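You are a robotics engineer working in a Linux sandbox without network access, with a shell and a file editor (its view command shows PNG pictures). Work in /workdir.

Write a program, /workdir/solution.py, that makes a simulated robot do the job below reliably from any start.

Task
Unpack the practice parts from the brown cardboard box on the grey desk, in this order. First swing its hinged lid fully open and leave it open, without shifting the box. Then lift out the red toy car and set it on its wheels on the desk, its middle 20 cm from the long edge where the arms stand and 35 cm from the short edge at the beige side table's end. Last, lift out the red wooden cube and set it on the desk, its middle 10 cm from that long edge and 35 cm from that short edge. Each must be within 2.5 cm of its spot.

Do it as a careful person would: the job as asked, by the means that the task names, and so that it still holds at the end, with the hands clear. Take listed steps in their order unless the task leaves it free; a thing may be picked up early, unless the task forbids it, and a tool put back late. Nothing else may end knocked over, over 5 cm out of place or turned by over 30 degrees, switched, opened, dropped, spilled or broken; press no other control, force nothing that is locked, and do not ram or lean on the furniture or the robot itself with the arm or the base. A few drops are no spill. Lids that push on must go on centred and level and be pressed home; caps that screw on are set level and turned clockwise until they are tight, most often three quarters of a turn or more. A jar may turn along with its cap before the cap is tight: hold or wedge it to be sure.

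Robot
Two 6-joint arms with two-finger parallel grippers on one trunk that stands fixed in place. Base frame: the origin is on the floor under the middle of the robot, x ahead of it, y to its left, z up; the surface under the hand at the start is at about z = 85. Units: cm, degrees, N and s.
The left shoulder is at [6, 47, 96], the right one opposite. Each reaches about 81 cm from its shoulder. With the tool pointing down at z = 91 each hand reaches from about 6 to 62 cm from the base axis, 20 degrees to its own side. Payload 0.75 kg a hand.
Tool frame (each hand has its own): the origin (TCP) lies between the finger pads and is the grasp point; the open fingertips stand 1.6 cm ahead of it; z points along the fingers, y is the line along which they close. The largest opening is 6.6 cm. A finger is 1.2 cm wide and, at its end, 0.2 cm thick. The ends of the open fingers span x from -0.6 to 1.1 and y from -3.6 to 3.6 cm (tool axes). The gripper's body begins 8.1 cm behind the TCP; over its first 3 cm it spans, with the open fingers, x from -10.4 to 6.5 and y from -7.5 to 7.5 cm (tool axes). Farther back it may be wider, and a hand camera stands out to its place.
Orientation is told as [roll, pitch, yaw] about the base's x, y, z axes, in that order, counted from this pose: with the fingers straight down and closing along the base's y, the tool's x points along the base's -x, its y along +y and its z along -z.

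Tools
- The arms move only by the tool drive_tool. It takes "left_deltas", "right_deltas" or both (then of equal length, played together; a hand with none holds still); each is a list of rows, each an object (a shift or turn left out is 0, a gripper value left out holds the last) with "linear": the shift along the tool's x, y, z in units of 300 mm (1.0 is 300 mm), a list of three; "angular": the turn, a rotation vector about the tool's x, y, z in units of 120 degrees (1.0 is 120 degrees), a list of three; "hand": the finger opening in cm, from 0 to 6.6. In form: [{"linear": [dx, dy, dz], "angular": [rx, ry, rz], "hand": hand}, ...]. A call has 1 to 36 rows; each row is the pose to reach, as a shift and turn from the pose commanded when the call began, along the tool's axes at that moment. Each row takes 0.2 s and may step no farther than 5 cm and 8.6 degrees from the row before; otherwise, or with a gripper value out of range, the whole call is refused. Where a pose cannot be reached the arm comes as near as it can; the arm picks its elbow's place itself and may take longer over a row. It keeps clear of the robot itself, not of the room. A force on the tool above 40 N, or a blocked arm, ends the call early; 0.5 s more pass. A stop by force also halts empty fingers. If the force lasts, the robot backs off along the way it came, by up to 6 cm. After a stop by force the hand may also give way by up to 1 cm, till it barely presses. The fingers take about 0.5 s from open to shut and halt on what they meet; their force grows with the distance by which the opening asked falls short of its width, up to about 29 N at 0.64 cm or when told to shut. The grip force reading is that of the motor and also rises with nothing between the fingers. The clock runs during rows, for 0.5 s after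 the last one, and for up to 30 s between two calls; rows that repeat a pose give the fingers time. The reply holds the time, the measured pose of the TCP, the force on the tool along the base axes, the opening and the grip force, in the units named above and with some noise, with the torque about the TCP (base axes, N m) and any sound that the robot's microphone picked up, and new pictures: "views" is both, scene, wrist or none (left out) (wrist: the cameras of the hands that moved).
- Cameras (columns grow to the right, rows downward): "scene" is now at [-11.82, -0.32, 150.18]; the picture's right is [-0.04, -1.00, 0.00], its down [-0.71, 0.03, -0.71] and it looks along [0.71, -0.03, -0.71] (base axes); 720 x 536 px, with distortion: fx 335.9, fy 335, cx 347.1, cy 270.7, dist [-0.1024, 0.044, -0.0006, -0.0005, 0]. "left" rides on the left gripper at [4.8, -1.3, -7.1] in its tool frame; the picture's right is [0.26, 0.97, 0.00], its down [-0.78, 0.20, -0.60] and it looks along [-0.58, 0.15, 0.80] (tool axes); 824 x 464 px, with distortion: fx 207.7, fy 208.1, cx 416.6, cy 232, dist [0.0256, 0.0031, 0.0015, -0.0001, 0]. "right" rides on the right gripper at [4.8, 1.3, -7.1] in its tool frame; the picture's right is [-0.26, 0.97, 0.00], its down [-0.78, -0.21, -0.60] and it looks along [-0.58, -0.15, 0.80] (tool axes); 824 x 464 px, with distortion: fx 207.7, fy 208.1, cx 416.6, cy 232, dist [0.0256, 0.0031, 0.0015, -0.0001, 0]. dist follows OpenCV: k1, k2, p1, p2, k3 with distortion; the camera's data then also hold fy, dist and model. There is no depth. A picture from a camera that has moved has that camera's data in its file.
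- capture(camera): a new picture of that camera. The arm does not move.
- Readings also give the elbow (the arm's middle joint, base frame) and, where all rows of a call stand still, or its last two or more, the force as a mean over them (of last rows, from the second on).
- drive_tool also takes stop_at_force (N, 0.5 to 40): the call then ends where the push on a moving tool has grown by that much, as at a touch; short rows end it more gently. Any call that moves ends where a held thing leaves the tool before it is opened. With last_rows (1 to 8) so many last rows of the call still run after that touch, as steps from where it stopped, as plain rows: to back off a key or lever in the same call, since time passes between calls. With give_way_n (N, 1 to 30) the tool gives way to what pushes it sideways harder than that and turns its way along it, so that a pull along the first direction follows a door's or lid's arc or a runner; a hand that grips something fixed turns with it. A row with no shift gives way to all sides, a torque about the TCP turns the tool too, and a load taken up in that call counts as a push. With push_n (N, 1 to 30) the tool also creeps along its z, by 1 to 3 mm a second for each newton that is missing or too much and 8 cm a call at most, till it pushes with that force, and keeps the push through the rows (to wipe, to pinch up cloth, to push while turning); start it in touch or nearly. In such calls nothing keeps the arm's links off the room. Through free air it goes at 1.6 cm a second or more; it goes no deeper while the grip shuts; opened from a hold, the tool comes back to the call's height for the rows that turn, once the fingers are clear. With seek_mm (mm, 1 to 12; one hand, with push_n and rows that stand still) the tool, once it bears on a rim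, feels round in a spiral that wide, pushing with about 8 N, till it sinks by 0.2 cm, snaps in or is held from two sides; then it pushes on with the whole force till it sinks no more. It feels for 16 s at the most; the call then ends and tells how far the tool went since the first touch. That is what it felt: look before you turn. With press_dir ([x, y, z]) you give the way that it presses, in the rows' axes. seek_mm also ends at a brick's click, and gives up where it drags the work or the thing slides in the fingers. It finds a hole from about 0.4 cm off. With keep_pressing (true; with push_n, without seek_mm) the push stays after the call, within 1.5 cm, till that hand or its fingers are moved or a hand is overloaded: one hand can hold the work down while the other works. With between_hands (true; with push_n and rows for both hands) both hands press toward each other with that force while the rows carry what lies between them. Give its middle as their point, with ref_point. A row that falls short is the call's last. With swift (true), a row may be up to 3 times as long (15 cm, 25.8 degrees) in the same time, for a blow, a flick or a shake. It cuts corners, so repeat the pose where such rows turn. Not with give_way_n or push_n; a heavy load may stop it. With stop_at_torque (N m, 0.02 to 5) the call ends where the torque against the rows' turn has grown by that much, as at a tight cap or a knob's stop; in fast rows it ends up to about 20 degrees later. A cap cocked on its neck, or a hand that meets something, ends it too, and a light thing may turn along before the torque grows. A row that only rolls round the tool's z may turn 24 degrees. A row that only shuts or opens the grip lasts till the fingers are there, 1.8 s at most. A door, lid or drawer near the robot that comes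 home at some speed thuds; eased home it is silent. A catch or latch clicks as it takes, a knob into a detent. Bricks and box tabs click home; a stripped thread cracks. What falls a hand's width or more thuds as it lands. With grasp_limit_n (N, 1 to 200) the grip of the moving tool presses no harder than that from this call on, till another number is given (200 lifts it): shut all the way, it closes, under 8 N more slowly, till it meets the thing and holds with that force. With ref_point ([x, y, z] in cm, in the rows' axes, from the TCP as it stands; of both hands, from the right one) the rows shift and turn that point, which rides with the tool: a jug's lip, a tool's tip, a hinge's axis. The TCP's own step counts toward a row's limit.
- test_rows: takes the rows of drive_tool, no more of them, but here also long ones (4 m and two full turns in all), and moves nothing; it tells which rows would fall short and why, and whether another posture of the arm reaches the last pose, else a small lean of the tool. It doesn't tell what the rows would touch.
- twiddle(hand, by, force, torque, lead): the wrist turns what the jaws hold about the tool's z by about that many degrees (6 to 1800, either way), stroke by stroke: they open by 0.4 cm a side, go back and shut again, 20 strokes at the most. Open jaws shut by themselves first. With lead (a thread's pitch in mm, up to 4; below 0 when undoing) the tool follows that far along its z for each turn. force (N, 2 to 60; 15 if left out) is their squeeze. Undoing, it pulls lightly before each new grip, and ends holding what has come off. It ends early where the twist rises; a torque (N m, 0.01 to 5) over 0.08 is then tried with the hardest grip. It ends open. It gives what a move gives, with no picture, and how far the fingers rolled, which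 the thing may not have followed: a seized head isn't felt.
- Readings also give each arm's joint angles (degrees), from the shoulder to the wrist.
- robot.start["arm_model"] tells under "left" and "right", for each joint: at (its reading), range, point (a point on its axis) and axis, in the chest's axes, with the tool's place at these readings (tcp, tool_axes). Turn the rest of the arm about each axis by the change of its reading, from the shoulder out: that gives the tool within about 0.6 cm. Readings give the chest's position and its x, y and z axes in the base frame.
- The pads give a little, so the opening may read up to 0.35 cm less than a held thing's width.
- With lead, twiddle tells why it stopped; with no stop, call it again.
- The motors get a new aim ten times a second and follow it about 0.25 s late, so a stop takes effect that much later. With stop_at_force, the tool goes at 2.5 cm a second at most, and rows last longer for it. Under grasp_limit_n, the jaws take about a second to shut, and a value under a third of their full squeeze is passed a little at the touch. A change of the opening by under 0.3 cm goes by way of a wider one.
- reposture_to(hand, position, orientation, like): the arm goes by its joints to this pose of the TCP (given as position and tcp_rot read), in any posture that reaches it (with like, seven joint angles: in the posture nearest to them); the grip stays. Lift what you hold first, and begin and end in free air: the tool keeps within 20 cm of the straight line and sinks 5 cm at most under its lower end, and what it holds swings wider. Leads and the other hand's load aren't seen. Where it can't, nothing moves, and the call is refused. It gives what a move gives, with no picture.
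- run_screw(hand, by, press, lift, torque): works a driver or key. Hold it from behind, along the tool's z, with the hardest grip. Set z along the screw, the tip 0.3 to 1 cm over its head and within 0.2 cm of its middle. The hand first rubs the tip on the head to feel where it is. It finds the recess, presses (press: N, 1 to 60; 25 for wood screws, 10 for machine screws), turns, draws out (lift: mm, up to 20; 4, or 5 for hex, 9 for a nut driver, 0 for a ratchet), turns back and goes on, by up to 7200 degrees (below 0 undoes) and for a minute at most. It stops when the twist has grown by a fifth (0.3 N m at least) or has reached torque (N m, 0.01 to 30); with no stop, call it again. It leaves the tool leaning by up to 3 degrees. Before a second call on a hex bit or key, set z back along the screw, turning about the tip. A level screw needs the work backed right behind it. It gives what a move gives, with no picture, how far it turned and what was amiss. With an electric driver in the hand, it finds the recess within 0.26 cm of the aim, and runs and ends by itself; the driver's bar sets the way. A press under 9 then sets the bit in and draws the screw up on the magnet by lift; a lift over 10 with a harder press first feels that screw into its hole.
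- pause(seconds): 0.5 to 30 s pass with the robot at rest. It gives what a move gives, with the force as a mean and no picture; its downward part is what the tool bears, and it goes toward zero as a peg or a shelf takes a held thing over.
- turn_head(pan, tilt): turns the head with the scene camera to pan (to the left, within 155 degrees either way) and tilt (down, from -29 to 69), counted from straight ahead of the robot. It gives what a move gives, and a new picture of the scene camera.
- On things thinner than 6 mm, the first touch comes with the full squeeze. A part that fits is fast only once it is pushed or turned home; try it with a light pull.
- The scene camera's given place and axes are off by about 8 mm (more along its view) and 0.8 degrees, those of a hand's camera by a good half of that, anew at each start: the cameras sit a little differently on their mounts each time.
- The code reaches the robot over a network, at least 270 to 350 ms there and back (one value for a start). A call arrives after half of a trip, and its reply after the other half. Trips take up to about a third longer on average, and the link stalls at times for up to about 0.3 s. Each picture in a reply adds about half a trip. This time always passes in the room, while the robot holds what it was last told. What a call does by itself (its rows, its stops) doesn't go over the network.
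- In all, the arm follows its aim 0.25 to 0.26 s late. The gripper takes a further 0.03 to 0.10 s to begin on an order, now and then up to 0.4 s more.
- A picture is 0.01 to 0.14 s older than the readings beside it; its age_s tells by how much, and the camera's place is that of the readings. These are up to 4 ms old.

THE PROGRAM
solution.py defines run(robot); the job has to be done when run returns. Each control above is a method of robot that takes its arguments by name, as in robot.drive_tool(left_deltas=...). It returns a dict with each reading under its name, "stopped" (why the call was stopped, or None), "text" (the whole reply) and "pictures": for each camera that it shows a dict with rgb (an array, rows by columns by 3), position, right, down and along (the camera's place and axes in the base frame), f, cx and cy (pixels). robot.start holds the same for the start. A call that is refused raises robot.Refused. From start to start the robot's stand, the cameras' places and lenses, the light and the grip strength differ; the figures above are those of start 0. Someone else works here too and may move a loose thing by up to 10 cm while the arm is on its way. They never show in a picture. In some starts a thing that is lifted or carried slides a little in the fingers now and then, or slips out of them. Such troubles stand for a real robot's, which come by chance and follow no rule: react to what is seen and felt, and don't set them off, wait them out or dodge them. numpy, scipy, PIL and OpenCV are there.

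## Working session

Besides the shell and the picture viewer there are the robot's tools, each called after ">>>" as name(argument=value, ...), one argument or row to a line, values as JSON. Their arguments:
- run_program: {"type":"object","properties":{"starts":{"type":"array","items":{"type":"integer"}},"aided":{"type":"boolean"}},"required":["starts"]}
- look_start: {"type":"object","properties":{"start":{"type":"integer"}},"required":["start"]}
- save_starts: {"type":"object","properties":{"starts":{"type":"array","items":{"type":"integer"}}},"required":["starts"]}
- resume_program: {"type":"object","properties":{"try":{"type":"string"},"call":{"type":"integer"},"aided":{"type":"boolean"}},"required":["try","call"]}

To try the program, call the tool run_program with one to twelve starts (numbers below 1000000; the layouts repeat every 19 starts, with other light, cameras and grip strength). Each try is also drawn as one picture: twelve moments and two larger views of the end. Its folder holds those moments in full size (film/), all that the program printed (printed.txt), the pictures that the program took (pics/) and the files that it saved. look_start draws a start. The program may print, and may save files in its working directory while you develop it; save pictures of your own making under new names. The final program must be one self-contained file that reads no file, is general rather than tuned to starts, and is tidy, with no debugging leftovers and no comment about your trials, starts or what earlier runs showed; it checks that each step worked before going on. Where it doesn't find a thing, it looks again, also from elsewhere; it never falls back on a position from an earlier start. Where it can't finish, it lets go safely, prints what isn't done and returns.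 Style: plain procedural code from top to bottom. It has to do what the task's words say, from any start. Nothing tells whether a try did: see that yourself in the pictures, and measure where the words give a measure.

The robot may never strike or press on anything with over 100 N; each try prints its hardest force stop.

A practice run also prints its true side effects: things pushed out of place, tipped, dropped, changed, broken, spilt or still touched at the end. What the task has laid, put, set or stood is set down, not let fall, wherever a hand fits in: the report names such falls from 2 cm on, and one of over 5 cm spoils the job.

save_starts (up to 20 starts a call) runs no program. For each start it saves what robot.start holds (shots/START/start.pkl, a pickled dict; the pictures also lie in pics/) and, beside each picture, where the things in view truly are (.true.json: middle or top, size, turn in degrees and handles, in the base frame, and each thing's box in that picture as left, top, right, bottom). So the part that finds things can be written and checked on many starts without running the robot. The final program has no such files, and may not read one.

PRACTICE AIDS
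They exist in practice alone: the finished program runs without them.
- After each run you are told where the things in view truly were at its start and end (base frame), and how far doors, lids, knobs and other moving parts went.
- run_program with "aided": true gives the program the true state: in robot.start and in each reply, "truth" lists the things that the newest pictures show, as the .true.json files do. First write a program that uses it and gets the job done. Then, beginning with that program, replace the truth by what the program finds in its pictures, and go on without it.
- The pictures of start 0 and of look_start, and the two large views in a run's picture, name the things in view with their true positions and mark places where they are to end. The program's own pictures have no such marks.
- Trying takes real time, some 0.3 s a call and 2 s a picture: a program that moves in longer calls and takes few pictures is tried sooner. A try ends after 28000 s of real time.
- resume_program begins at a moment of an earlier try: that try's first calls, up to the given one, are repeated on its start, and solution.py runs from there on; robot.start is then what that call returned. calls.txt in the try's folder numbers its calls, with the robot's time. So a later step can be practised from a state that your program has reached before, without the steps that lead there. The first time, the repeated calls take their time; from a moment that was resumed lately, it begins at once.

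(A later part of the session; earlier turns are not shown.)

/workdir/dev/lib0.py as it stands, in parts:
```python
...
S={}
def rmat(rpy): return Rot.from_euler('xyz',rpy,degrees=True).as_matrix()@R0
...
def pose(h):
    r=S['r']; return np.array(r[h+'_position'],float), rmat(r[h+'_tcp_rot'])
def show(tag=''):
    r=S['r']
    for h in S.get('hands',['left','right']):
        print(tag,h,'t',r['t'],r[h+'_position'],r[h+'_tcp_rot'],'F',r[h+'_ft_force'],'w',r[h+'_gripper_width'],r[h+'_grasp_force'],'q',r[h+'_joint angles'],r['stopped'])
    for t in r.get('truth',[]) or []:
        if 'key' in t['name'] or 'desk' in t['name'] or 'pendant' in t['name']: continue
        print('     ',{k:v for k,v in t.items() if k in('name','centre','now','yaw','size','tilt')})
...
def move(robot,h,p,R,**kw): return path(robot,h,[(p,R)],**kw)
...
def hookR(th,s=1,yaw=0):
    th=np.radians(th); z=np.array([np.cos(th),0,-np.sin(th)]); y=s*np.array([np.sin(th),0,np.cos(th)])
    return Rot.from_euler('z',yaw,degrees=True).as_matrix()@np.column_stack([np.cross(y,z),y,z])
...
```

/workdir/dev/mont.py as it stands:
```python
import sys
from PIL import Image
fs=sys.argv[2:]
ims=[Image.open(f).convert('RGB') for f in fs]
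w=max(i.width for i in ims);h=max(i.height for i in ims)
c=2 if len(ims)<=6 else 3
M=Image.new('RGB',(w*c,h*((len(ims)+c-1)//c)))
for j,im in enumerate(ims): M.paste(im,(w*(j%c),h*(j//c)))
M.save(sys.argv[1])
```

View /workdir/pics/z.png

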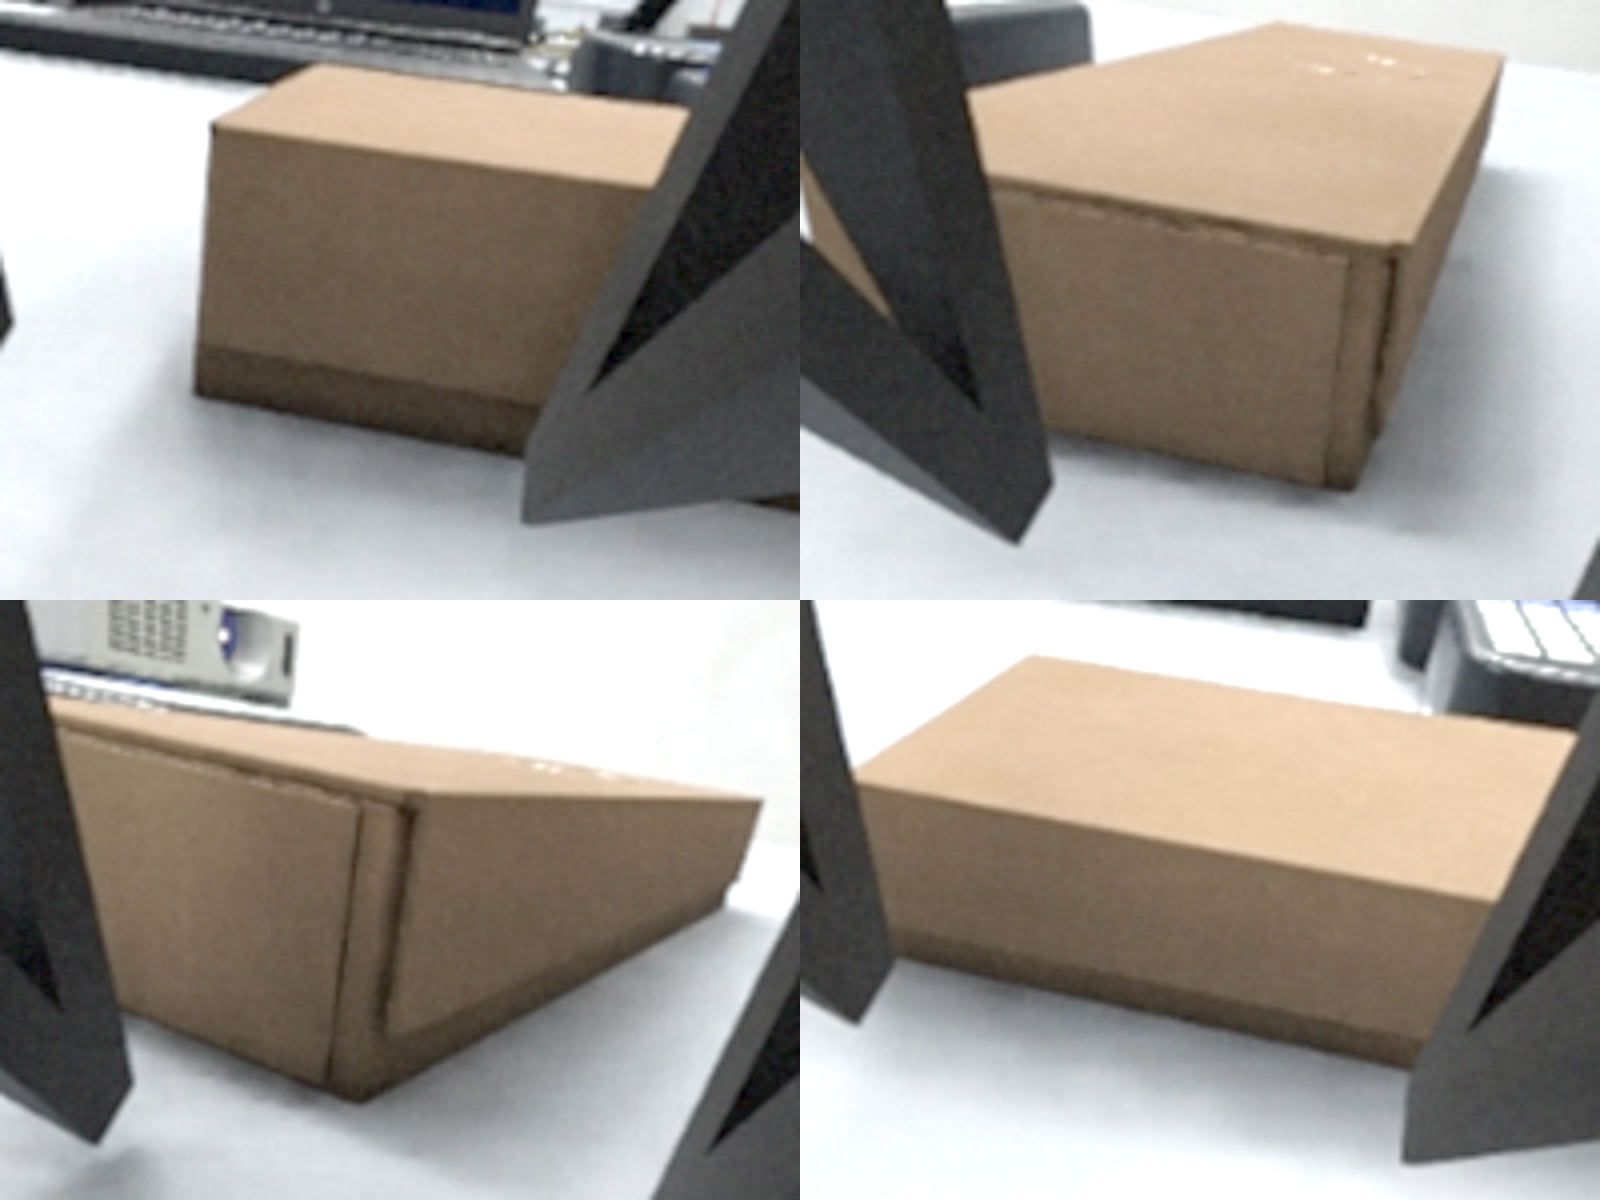

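```bash
cd /workdir; python3 dev/mont.py pics/z.png runs/004_start0/pics/0{04,07,16}_left.png runs/004_start0/pics/016_scene.png; cat runs/004_start0/calls.txt | tr '\n' ';'
```

```text
1 2.3 s drive_tool;2 6.8 s drive_tool;3 8.4 s drive_tool;4 10.2 s drive_tool;5 11.3 s drive_tool;6 12.4 s drive_tool;7 13.8 s drive_tool;8 14.9 s drive_tool;9 15.9 s drive_tool;10 17.0 s drive_tool;11 18.0 s drive_tool;12 19.2 s drive_tool;13 20.5 s drive_tool;14 21.5 s drive_tool;
```

View /workdir/pics/z.png

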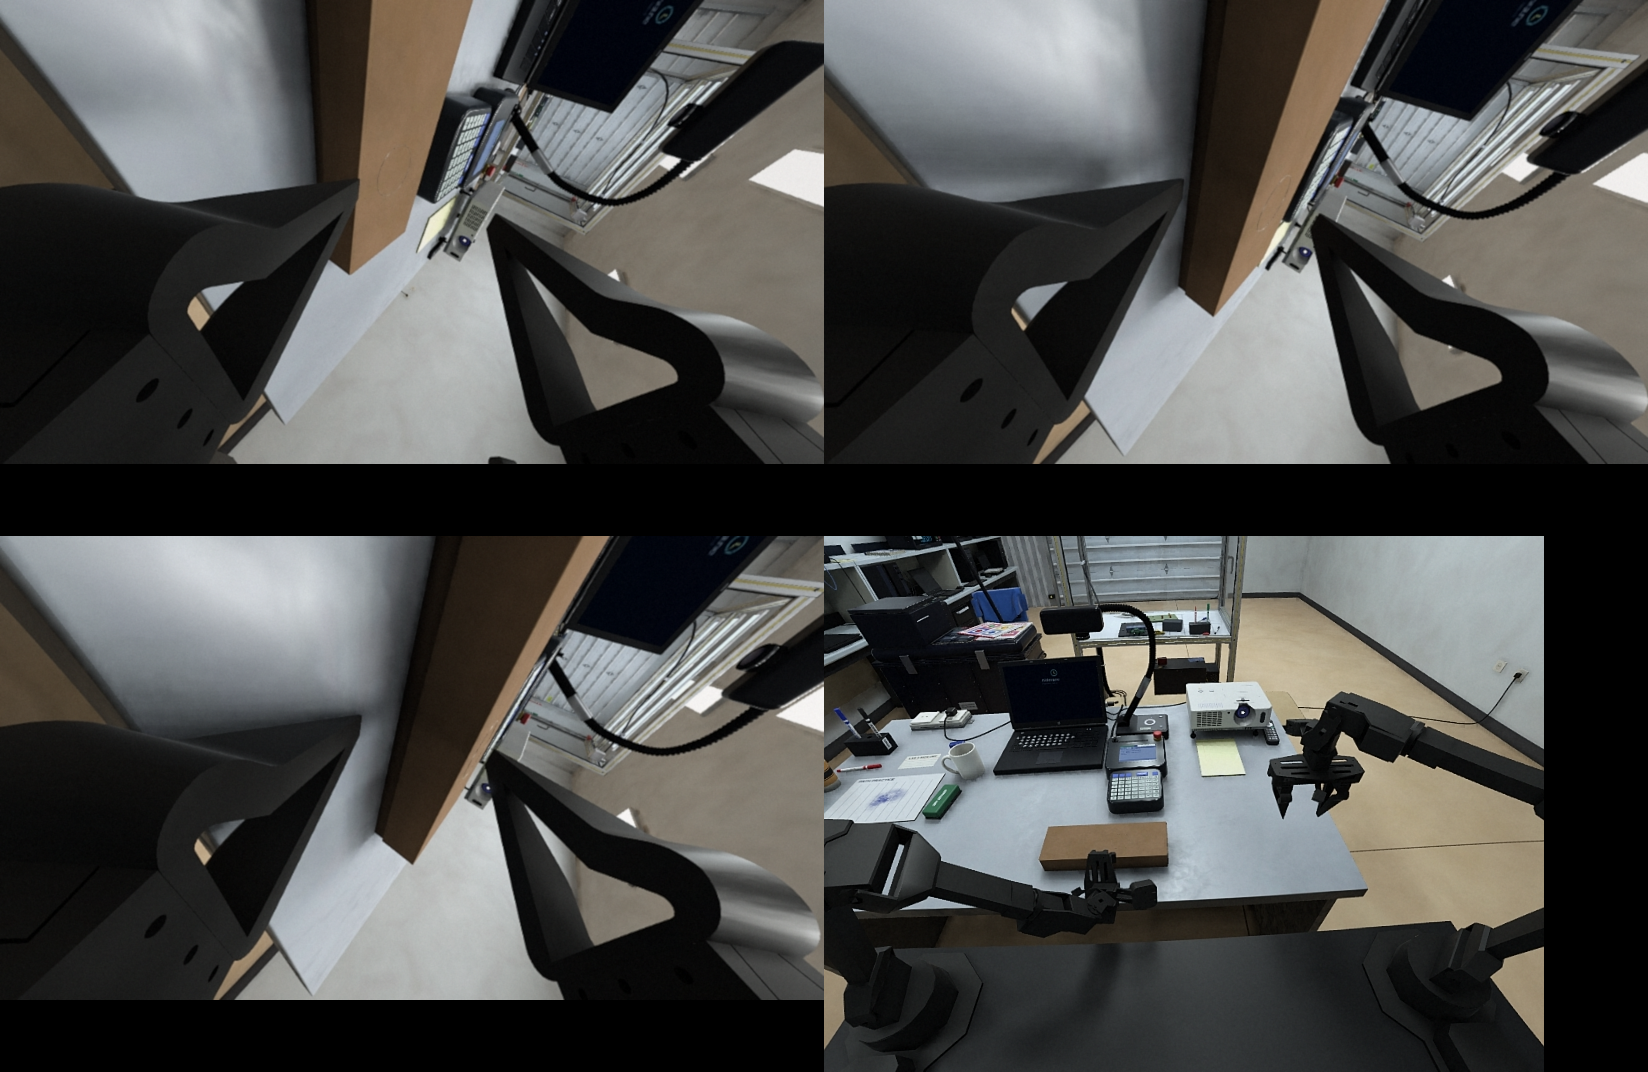

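```bash
cd /workdir; cat dev/lib0.py > solution.py; cat >> solution.py <<'EOF'
def tr():
    return ' '.join(f"{t['name'][-6:]} {t['centre']} {t.get('now',t.get('yaw'))}" for t in S['r'].get('truth',[]) if 'box' in t['name'])
def run(robot):
    S['r']=robot.start; S['hands']=['left']
    R=hookR(35); tip=np.array([0,-3.3,1.6])
    def T(x,z,R=R): return np.array([x,15,z])-R@tip
    def tp(): p,Q=pose('left'); return np.round(p+Q@tip,2)
    for x,z in [(32,85),(33,85),(34,85),(34.5,85),(34.8,85),(35.1,85),(35.4,85),(35.7,85),(35.6,85.5),(35.5,86),(35.3,87),(35.2,88),(35.2,89),(35.2,90),(35.4,91)]:
        move(robot,'left',T(x,z),R,views='wrist' if x>34.4 else 'none'); print(x,z,tp(),S['r']['left_ft_force'],S['r']['left_tcp_rot'],tr())
EOF
```

```text
(no output)
```

>>> resume_program(
  try="004_start0",
  call=14,
  aided=true,
)

```text
start 0: the program ran to its end; ended at 40 s after 15 calls; force stops 0; side effects: mailer lid is still touched; mailer lid does not stay where it was left; picture: runs/005_start0/film.png
truly, at the start (base frame, cm): mailer box lid middle [39.4, 15.0, 89.3], turned to -0.0 degrees (shut 0.0, open 150.0); grey desk front strip top [38.5, 25.0, 85.0], turned -90.0 degrees; cardboard mailer box middle [40.5, 15.0, 87.2], turned -90.0 degrees; pendant reset key middle [65.2, 6.6, 89.7], slid to -0.0 (shut 0.0, open 0.2)
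truly, at the end (base frame, cm): mailer box lid middle [40.6, 14.9, 92.4], turned to 28.9 degrees (shut 0.0, open 150.0); toy car middle [41.1, 8.9, 87.0], turned -89.0 degrees; wooden cube middle [41.0, 21.9, 87.4], turned -89.0 degrees; cardboard mailer box middle [41.1, 14.9, 87.2], turned -89.0 degrees; toy car wheel middle [41.1, 11.5, 86.1], turned to 0.4 degrees (shut 0.0, open 360.0); toy car wheel middle [41.1, 6.2, 86.1], turned to 1.5 degrees (shut 0.0, open 360.0); pendant reset key middle [65.2, 6.6, 89.7], slid to -0.0 (shut 0.0, open 0.2); teach pendant middle [69.9, 8.7, 88.1], turned -89.0 degrees
truly, parts that move: mailer box lid turns from 0 (shut) to 150 (open) degrees: -0 at the start, -0 to 28.9 on the way, 28.9 at the end; pendant reset key slides from 0 (shut) to 2 (open) mm: -0 at the start, -0 to -0 on the way, -0 at the end; toy car wheel turns from 0 (shut) to 360 (open) degrees: 0.4 at the start, 0.4 to 0.4 on the way, 0.4 at the end; toy car wheel turns from 0 (shut) to 360 (open) degrees: 1.5 at the start, 1.5 to 1.5 on the way, 1.5 at the end; toy car wheel turns from 0 (shut) to 360 (open) degrees: 0.4 at the start, 0.4 to 0.4 on the way, 0.4 at the end
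32 85 [31.95 14.96 84.55] [-5.0, 4.4, 7.6] [55.3, 0.7, -90.7] ox lid [39.4, 15.0, 89.3] -0.0 er box [40.5, 15.0, 87.2] -90.0
33 85 [32.15 14.92 84.6 ] [-16.6, 7.2, 10.9] [54.2, 0.2, -90.5] ox lid [39.4, 15.0, 89.3] -0.0 er box [40.5, 15.0, 87.2] -90.0
34 85 [34.5  15.72 84.83] [-6.6, 11.7, 3.9] [54.6, -0.3, -88.5] ox lid [39.4, 15.0, 89.3] -0.0 er box [40.5, 15.0, 87.2] -90.0
34.5 85 [34.79 15.16 84.98] [-4.7, 11.7, 3.8] [55.1, 0.0, -89.4] ox lid [39.4, 15.0, 89.3] -0.0 er box [40.5, 15.0, 87.2] -90.0
34.8 85 [34.76 14.97 85.01] [-5.4, 12.0, 4.0] [55.1, 0.2, -90.0] ox lid [39.4, 15.0, 89.3] -0.0 er box [40.5, 15.0, 87.2] -90.0
35.1 85 [34.89 14.83 84.93] [-6.4, 10.8, 2.5] [54.7, 0.1, -90.4] ox lid [39.4, 15.0, 89.3] -0.0 er box [40.5, 15.0, 87.2] -90.0
35.4 85 [35.37 14.87 85.04] [-8.0, 12.5, 3.9] [55.1, -0.1, -90.4] ox lid [39.5, 15.0, 89.3] -0.0 er box [40.6, 15.0, 87.2] -90.0
35.7 85 [35.63 14.86 85.07] [-6.8, 11.9, 3.5] [55.1, -0.1, -90.2] ox lid [39.8, 15.0, 89.3] -0.0 er box [40.8, 15.0, 87.2] -90.0
35.6 85.5 [35.66 15.05 84.97] [-3.9, 6.9, -2.4] [54.7, 0.4, -90.1] ox lid [39.8, 15.0, 89.3] -0.0 er box [40.9, 15.0, 87.2] -90.0
35.5 86 [35.55 15.42 85.08] [2.2, 1.5, -9.1] [54.3, 1.1, -89.5] ox lid [39.8, 15.0, 89.3] -0.0 er box [40.9, 15.0, 87.2] -90.0
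35.3 87 [35.3  15.04 86.88] [-0.3, 3.0, -10.0] [54.9, 0.2, -90.0] ox lid [40.0, 14.9, 90.1] 7.4 er box [41.0, 14.9, 87.2] -89.0
35.2 88 [35.11 15.03 88.01] [0.8, 3.0, -9.4] [54.9, 0.1, -90.1] ox lid [40.1, 14.9, 90.8] 13.3 er box [41.0, 14.9, 87.2] -89.0
35.2 89 [35.11 14.93 89.01] [0.4, 1.6, -10.2] [54.9, -0.1, -90.3] ox lid [40.2, 14.9, 91.3] 18.5 er box [41.0, 14.9, 87.2] -89.0
35.2 90 [35.25 14.98 90.01] [0.5, 2.8, -9.6] [55.5, -0.3, -89.9] ox lid [40.4, 14.9, 91.9] 24.1 er box [41.1, 14.9, 87.2] -89.0
35.4 91 [35.23 14.91 90.97] [-1.5, 1.7, -10.1] [54.9, 0.3, -90.1] ox lid [40.6, 14.9, 92.4] 28.8 er box [41.1, 14.9, 87.2] -89.0
```

```bash
cd /workdir; tail -3 runs/005_start0/calls.txt; ls runs/005_start0/pics | tr '\n' ' '; cat >> dev/lib0.py <<'EOF'
def tr(key='box'):
    return ' '.join(f"{t['name'][-6:]} {t['centre']} {t.get('now',t.get('yaw'))}" for t in S['r'].get('truth',[]) if key in t['name'])
EOF
cat dev/lib0.py > solution.py; cat >> solution.py <<'EOF'
def run(robot):
    S['r']=robot.start; S['hands']=['left']
    tip=np.array([0,-3.3,1.6])
    def tp(): p,Q=pose('left'); return np.round(p+Q@tip,2)
    H=np.array([46.3,15,89.7])
    def P(phi,a,b):
        c,s=np.cos(np.radians(phi)),np.sin(np.radians(phi))
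        return H+np.array([-a*c-b*s,0,a*s-b*c])
    for phi,a,b,th in [(35,9.5,3.7,35),(45,9,3.5,35),(60,8.5,2.5,35),(75,8.5,1.5,35),(90,8.5,0.5,35),(105,8.5,0.3,40),(120,8.5,0.3,45),(135,8.5,0.3,50),(143,8.5,0.3,55),(150,8.5,0.3,55),(120,8.5,0.3,55)]:
        R=hookR(th)
        move(robot,'left',P(phi,a,b)-R@tip,R,views='wrist',step=1.5); print(phi,P(phi,a,b).round(1),tp(),S['r']['left_ft_force'],S['r']['left_tcp_rot'],tr())
    move(robot,'left',[35,18,105],hookR(55)); 
    move(robot,'left',[38,18,103],rmat([0,0,0]),views='both'); show()
    move(robot,'left',[38,18,100],rmat([0,20,0]),views='both'); show()
    move(robot,'left',[30,40,108],rmat([0,0,0]),views='both'); show()
    print(S['r']['truth'])
EOF
```

```text
27 36.8 s drive_tool
28 38.0 s drive_tool
29 39.2 s drive_tool
018_left.json 018_left.png 018_scene.json 018_scene.png 022_left.json 022_left.png 023_left.json 023_left.png 025_left.json 025_left.png 026_left.json 026_left.png 027_left.json 027_left.png 028_left.json 028_left.png 029_left.json 029_left.png 031_left.json 031_left.png 032_left.json 032_left.png 033_left.json 033_left.png 034_left.json 034_left.png 035_left.json 035_left.png 
```

>>> resume_program(
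  try="005_start0",
  call=29,
  aided=true,
)

```text
start 0: the program ran to its end; ended at 67 s after 15 calls; force stops 0; side effects: none; picture: runs/006_start0/film.png
truly, at the start (base frame, cm): mailer box lid middle [39.4, 15.0, 89.3], turned to -0.0 degrees (shut 0.0, open 150.0); grey desk front strip top [38.5, 25.0, 85.0], turned -90.0 degrees; cardboard mailer box middle [40.5, 15.0, 87.2], turned -90.0 degrees; pendant reset key middle [65.2, 6.6, 89.7], slid to -0.0 (shut 0.0, open 0.2)
truly, at the end (base frame, cm): mailer box lid middle [51.4, 15.1, 93.2], turned to 148.9 degrees (shut 0.0, open 150.0); toy car middle [41.1, 8.9, 87.0], turned -89.0 degrees; grey desk front strip top [38.5, 25.0, 85.0], turned -90.0 degrees; wooden cube middle [40.9, 22.0, 87.4], turned -89.0 degrees; cardboard mailer box middle [41.0, 15.0, 87.2], turned -89.0 degrees; toy car wheel middle [41.0, 11.6, 86.1], turned to 2.6 degrees (shut 0.0, open 360.0); toy car wheel middle [41.1, 6.3, 86.1], turned to 3.7 degrees (shut 0.0, open 360.0)
truly, parts that move: mailer box lid turns from 0 (shut) to 150 (open) degrees: -0 at the start, -0 to 148.9 on the way, 148.9 at the end; pendant reset key slides from 0 (shut) to 2 (open) mm: -0 at the start, -0 to -0 on the way, -0 at the end; toy car wheel turns from 0 (shut) to 360 (open) degrees: 0.4 at the start, 0.4 to 2.6 on the way, 2.6 at the end; pendant teach switch turns from 0 (shut) to 70 (open) degrees: 0 at the start, 0 to 0 on the way, 0 at the end; emergency stop button slides from 0 (shut) to 4 (open) mm: 0 at the start, 0 to 0 on the way, 0 at the end; laptop space bar slides from 0 (shut) to 2 (open) mm: -0 at the start, -0 to -0 on the way, -0 at the end; toy car wheel turns from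 0 (shut) to 360 (open) degrees: 2.6 at the start, 2.6 to 2.6 on the way, 2.6 at the end; toy car wheel turns from 0 (shut) to 360 (open) degrees: 3.7 at the start, 3.7 to 3.7 on the way, 3.7 at the end
me': 'toy car wheel', 'centre': [41.1, 6.3, 86.1], 'now': 3.7}
 left t 63.7 [38.07, 17.99, 100.02] [0.1, 19.5, 0.6] F [-17.6, 12.1, -7.5] w 6.61 0.1 q [36.8, 25.8, 0.0, 67.2, 11.9, 102.5, 38.3] None
      {'name': 'mailer box lid', 'centre': [51.4, 15.1, 93.2], 'now': 148.9}
      {'name': 'toy car', 'centre': [41.1, 8.9, 87.0], 'size': [8.7, 2.9, 2.4], 'yaw': -89.0, 'tilt': 0}
      {'name': 'wooden cube', 'centre': [40.9, 22.0, 87.4], 'size': [4.0, 4.0, 4.0], 'yaw': -89.0, 'tilt': 0}
      {'name': 'cardboard mailer box', 'centre': [41.0, 15.0, 87.2], 'size': [29.6, 10.4, 4.5], 'yaw': -89.0, 'tilt': 0}
      {'name': 'toy car wheel', 'centre': [41.0, 11.6, 86.1], 'now': 2.6}
      {'name': 'toy car wheel', 'centre': [41.1, 6.3, 86.1], 'now': 3.7}
 left t 66.9 [30.49, 39.65, 107.61] [-0.5, 1.1, 0.0] F [12.1, -4.2, 6.0] w 6.61 0.0 q [16.0, -18.9, 0.0, 106.5, 0.8, 93.4, 16.0] None
      {'name': 'mailer box lid', 'centre': [51.4, 15.1, 93.2], 'now': 148.9}
      {'name': 'toy car', 'centre': [41.1, 8.9, 87.0], 'size': [8.7, 2.9, 2.4], 'yaw': -89.0, 'tilt': 0}
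      {'name': 'wooden cube', 'centre': [40.9, 22.0, 87.4], 'size': [4.0, 4.0, 4.0], 'yaw': -89.0, 'tilt': 0}
      {'name': 'cardboard mailer box', 'centre': [41.0, 15.0, 87.2], 'size': [29.6, 10.4, 4.5], 'yaw': -89.0, 'tilt': 0}
      {'name': 'toy car wheel', 'centre': [41.0, 11.6, 86.1], 'now': 2.6}
      {'name': 'toy car wheel', 'centre': [41.1, 6.3, 86.1], 'now': 3.7}
[{'name': 'mailer box lid', 'centre': [51.4, 15.1, 93.2], 'handles': [[54.9, 15.2, 94.9]], 'moves': 'turns', 'axis': [-0.01, 1.0, 0.0], 'pivot': [46.2, 15.1, 89.7], 'now': 148.9, 'shut_open': [0.0, 150.0]}, {'name': 'toy car', 'centre': [41.1, 8.9, 87.0], 'size': [8.7, 2.9, 2.4], 'yaw': -89.0, 'tilt': 0, 'foot_top_z': [85.8, 88.1]}, {'name': 'grey desk front strip', 'top': [38.5, 25.0, 85.0], 'size': [120.0, 24.0], 'yaw': -90.0}, {'name': 'wooden cube', 'centre': [40.9, 22.0, 87.4], 'size': [4.0, 4.0, 4.0], 'yaw': -89.0, 'tilt': 0, 'foot_top_z': [85.4, 89.4]}, {'name': 'cardboard mailer box', 'centre': [41.0, 15.0, 87.2], 'size': [29.6, 10.4, 4.5], 'yaw': -89.0, 'tilt': 0, 'foot_top_z': [85.0, 89.5]}, {'name': 'toy car wheel', 'centre': [41.0, 11.6, 86.1], 'moves': 'turns', 'axis': [1.0, 0.01, 0.0], 'pivot': [41.0, 11.6, 86.1], 'now': 2.6, 'shut_open': [0.0, 360.0]}, {'name': 'toy car wheel', 'centre': [41.1, 6.3, 86.1], 'moves': 'turns', 'axis': [1.0, 0.01, 0.0], 'pivot': [41.1, 6.3, 86.1], 'now': 3.7, 'shut_open': [0.0, 360.0]}]
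```

```bash
cd /workdir; head -11 runs/006_start0/printed.txt; ls runs/006_start0/pics | grep png | tr '\n' ' '; f=($(ls runs/006_start0/pics/*left.png)); g=($(ls runs/006_start0/pics/*scene.png)); python3 dev/mont.py pics/z.png ${f[-3]} ${f[-2]} ${f[-1]} ${g[-1]}
```

```text
35 [36.4 15.  92.1] [36.46 15.12 92.3 ] [0.2, -4.1, -6.8] [55.0, 0.0, -89.7] ox lid [41.2, 14.9, 93.3] 38.3 er box [41.1, 14.9, 87.2] -89.0
45 [37.5 15.  93.6] [37.43 15.1  93.4 ] [-1.4, 0.1, -8.4] [55.0, 0.0, -89.7] ox lid [41.7, 15.0, 93.9] 45.5 er box [41.1, 14.9, 87.2] -89.0
60 [39.9 15.  95.8] [39.9  14.94 95.78] [-2.3, 0.1, -8.5] [54.8, 0.2, -90.3] ox lid [43.2, 15.0, 95.1] 62.7 er box [41.1, 14.9, 87.2] -89.0
75 [42.7 15.  97.5] [42.58 15.06 98.24] [-6.4, 6.3, -5.4] [55.1, -0.9, -89.7] ox lid [45.1, 15.1, 95.8] 82.9 er box [41.0, 15.0, 87.2] -89.0
90 [45.8 15.  98.2] [45.81 15.01 99.  ] [-11.1, 11.7, -2.0] [55.7, -1.0, -90.3] ox lid [46.8, 15.1, 95.9] 98.4 er box [41.0, 15.0, 87.2] -89.0
105 [48.2 15.  98. ] [48.21 14.81 98.04] [-11.1, 13.0, -3.3] [49.9, 0.1, -90.2] ox lid [47.4, 15.1, 95.8] 104.4 er box [41.0, 15.0, 87.2] -89.0
120 [50.3 15.  97.2] [50.25 15.   97.18] [-12.1, 13.5, -4.4] [45.3, -0.1, -90.0] ox lid [48.9, 15.1, 95.3] 118.6 er box [41.0, 15.0, 87.2] -89.0
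135 [52.1 15.  95.9] [52.11 15.01 95.89] [-14.7, 14.5, -4.1] [39.9, -0.2, -90.1] ox lid [50.3, 15.1, 94.4] 133.5 er box [41.0, 15.0, 87.2] -89.0
143 [52.9 15.  95.1] [52.87 14.97 95.12] [-16.7, 13.5, -5.0] [35.0, 0.2, -89.9] ox lid [50.9, 15.1, 93.8] 141.0 er box [41.0, 15.0, 87.2] -89.0
150 [53.5 15.  94.2] [53.42 15.13 94.12] [-15.1, 11.5, -2.5] [34.5, 0.2, -89.6] ox lid [51.4, 15.1, 93.2] 148.4 er box [41.0, 15.0, 87.2] -89.0
120 [50.3 15.  97.2] [50.94 14.74 95.56] [17.0, -14.7, 1.0] [34.3, 0.7, -90.3] ox lid [51.4, 15.1, 93.2] 148.9 er box [41.0, 15.0, 87.2] -89.0
038_left.png 039_left.png 040_left.png 041_left.png 043_left.png 044_left.png 045_left.png 046_left.png 048_left.png 049_left.png 050_left.png 051_left.png 054_left.png 054_scene.png 055_left.png 055_scene.png 056_left.png 056_scene.png 
```

View /workdir/pics/z.png

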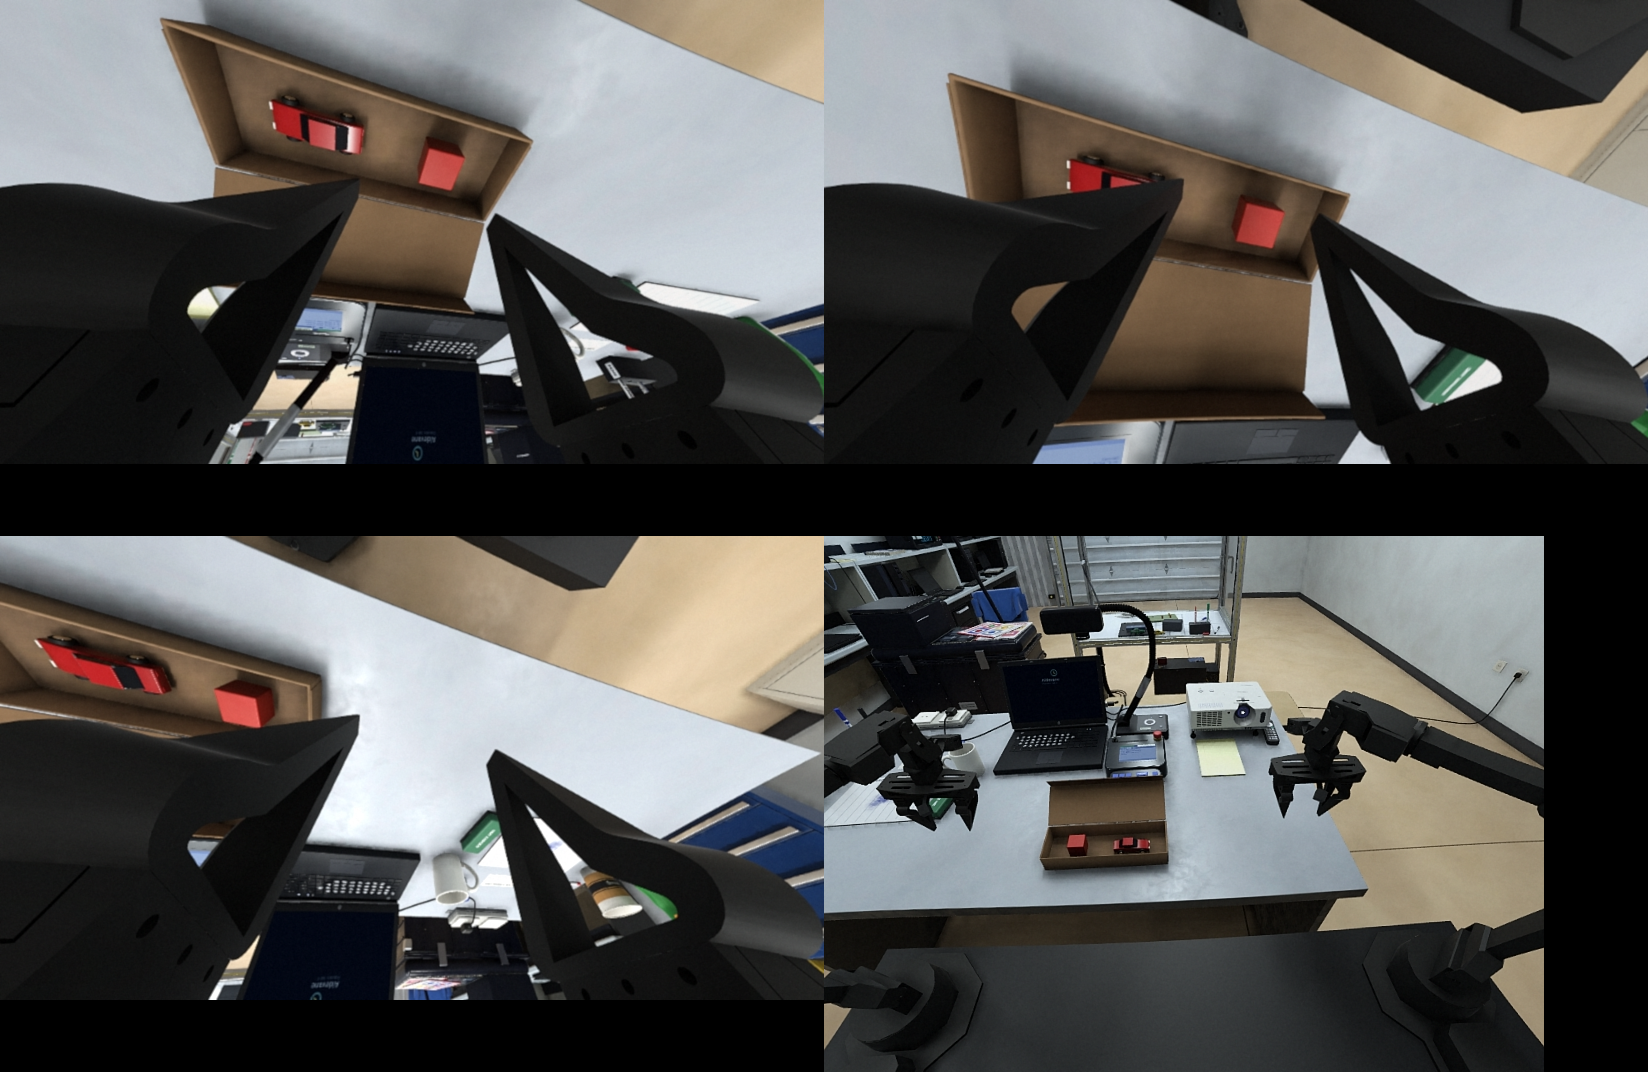

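```bash
cd /workdir; python3 -c "
from PIL import Image
M=Image.new('RGB',(1600,1200))
for j,(i,c) in enumerate([(0,'left'),(1,'left'),(2,'left'),(3,'left'),(4,'left'),(0,'right'),(1,'right'),(2,'right')]):
    im=Image.open(f'shots/{i}/pics/000_{c}.png').crop((300,160,566,260)).resize((798,300),Image.BICUBIC)
    im=im.point(lambda v:int(min(255,280*(v/255)**0.6)))
    M.paste(im,(800*(j%2),300*(j//2)))
M.save('pics/z.png')
import pickle,numpy as np
from scipy.spatial.transform import Rotation as Rot
np.set_printoptions(precision=3,suppress=True,linewidth=200)
for i in range(6):
    s=pickle.load(open(f'shots/{i}/start.pkl','rb'))
    for h in ('left','right'):
        p=s['pictures'][h]; R=Rot.from_euler('xyz',s[h+'_tcp_rot'],degrees=True).as_matrix()@np.diag([-1,1,-1])
        print(i,h,R.T@(p['position']-s[h+'_position']),R.T@p['along'],R.T@p['right'],p['f'],p['fy'],p['cx'],p['cy'],p['dist'])
    p=s['pictures']['scene']; print('   ',p['f'],p['fy'],p['cx'],p['cy'],p['dist'])
"
```

```text
0 left [ 4.782 -1.231 -7.057] [-0.579  0.153  0.801] [0.256 0.967 0.   ] 207.7 208.1 416.6 232.0 [ 0.026  0.003  0.002 -0.     0.   ]
0 right [ 4.7    1.388 -7.06 ] [-0.579 -0.152  0.802] [-0.255  0.967 -0.001] 207.7 208.1 416.6 232.0 [ 0.026  0.003  0.002 -0.     0.   ]
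    335.9 335.0 347.1 270.7 [-0.102  0.044 -0.001 -0.001  0.   ]
1 left [ 4.822 -1.288 -7.08 ] [-0.577  0.153  0.803] [ 0.256  0.967 -0.   ] 207.7 208.1 416.6 232.0 [ 0.026  0.003  0.002 -0.     0.   ]
1 right [ 4.875  1.338 -7.105] [-0.576 -0.153  0.803] [-0.256  0.967  0.001] 207.7 208.1 416.6 232.0 [ 0.026  0.003  0.002 -0.     0.   ]
    346.4 345.5 347.1 270.7 [-0.102  0.044 -0.001 -0.001  0.   ]
2 left [ 4.797 -1.249 -7.076] [-0.576  0.155  0.803] [ 0.256  0.966 -0.002] 207.7 208.1 416.6 232.0 [ 0.026  0.003  0.002 -0.     0.   ]
2 right [ 4.992  1.426 -6.896] [-0.577 -0.152  0.803] [-0.256  0.967 -0.001] 207.7 208.1 416.6 232.0 [ 0.026  0.003  0.002 -0.     0.   ]
    308.9 308.1 347.1 270.7 [-0.102  0.044 -0.001 -0.001  0.   ]
3 left [ 4.76  -1.309 -7.088] [-0.577  0.155  0.802] [ 0.257  0.966 -0.001] 207.7 208.1 416.6 232.0 [ 0.026  0.003  0.002 -0.     0.   ]
3 right [ 4.787  1.184 -7.08 ] [-0.578 -0.152  0.802] [-0.255  0.967 -0.001] 207.7 208.1 416.6 232.0 [ 0.026  0.003  0.002 -0.     0.   ]
    389.2 388.2 347.1 270.7 [-0.102  0.044 -0.001 -0.001  0.   ]
4 left [ 4.817 -1.287 -7.068] [-0.577  0.152  0.803] [0.256 0.967 0.001] 207.7 208.1 416.6 232.0 [ 0.026  0.003  0.002 -0.     0.   ]
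4 right [ 4.805  1.164 -7.078] [-0.576 -0.154  0.803] [-0.257  0.966 -0.   ] 207.7 208.1 416.6 232.0 [ 0.026  0.003  0.002 -0.     0.   ]
    373.7 372.8 347.1 270.7 [-0.102  0.044 -0.001 -0.001  0.   ]
5 left [ 4.795 -1.289 -7.084] [-0.577  0.153  0.802] [ 0.255  0.967 -0.001] 207.7 208.1 416.6 232.0 [ 0.026  0.003  0.002 -0.     0.   ]
5 right [ 4.857  1.194 -7.07 ] [-0.576 -0.153  0.803] [-0.257  0.966  0.   ] 207.7 208.1 416.6 232.0 [ 0.026  0.003  0.002 -0.     0.   ]
    410.0 408.9 347.1 270.7 [-0.102  0.044 -0.001 -0.001  0.   ]
```

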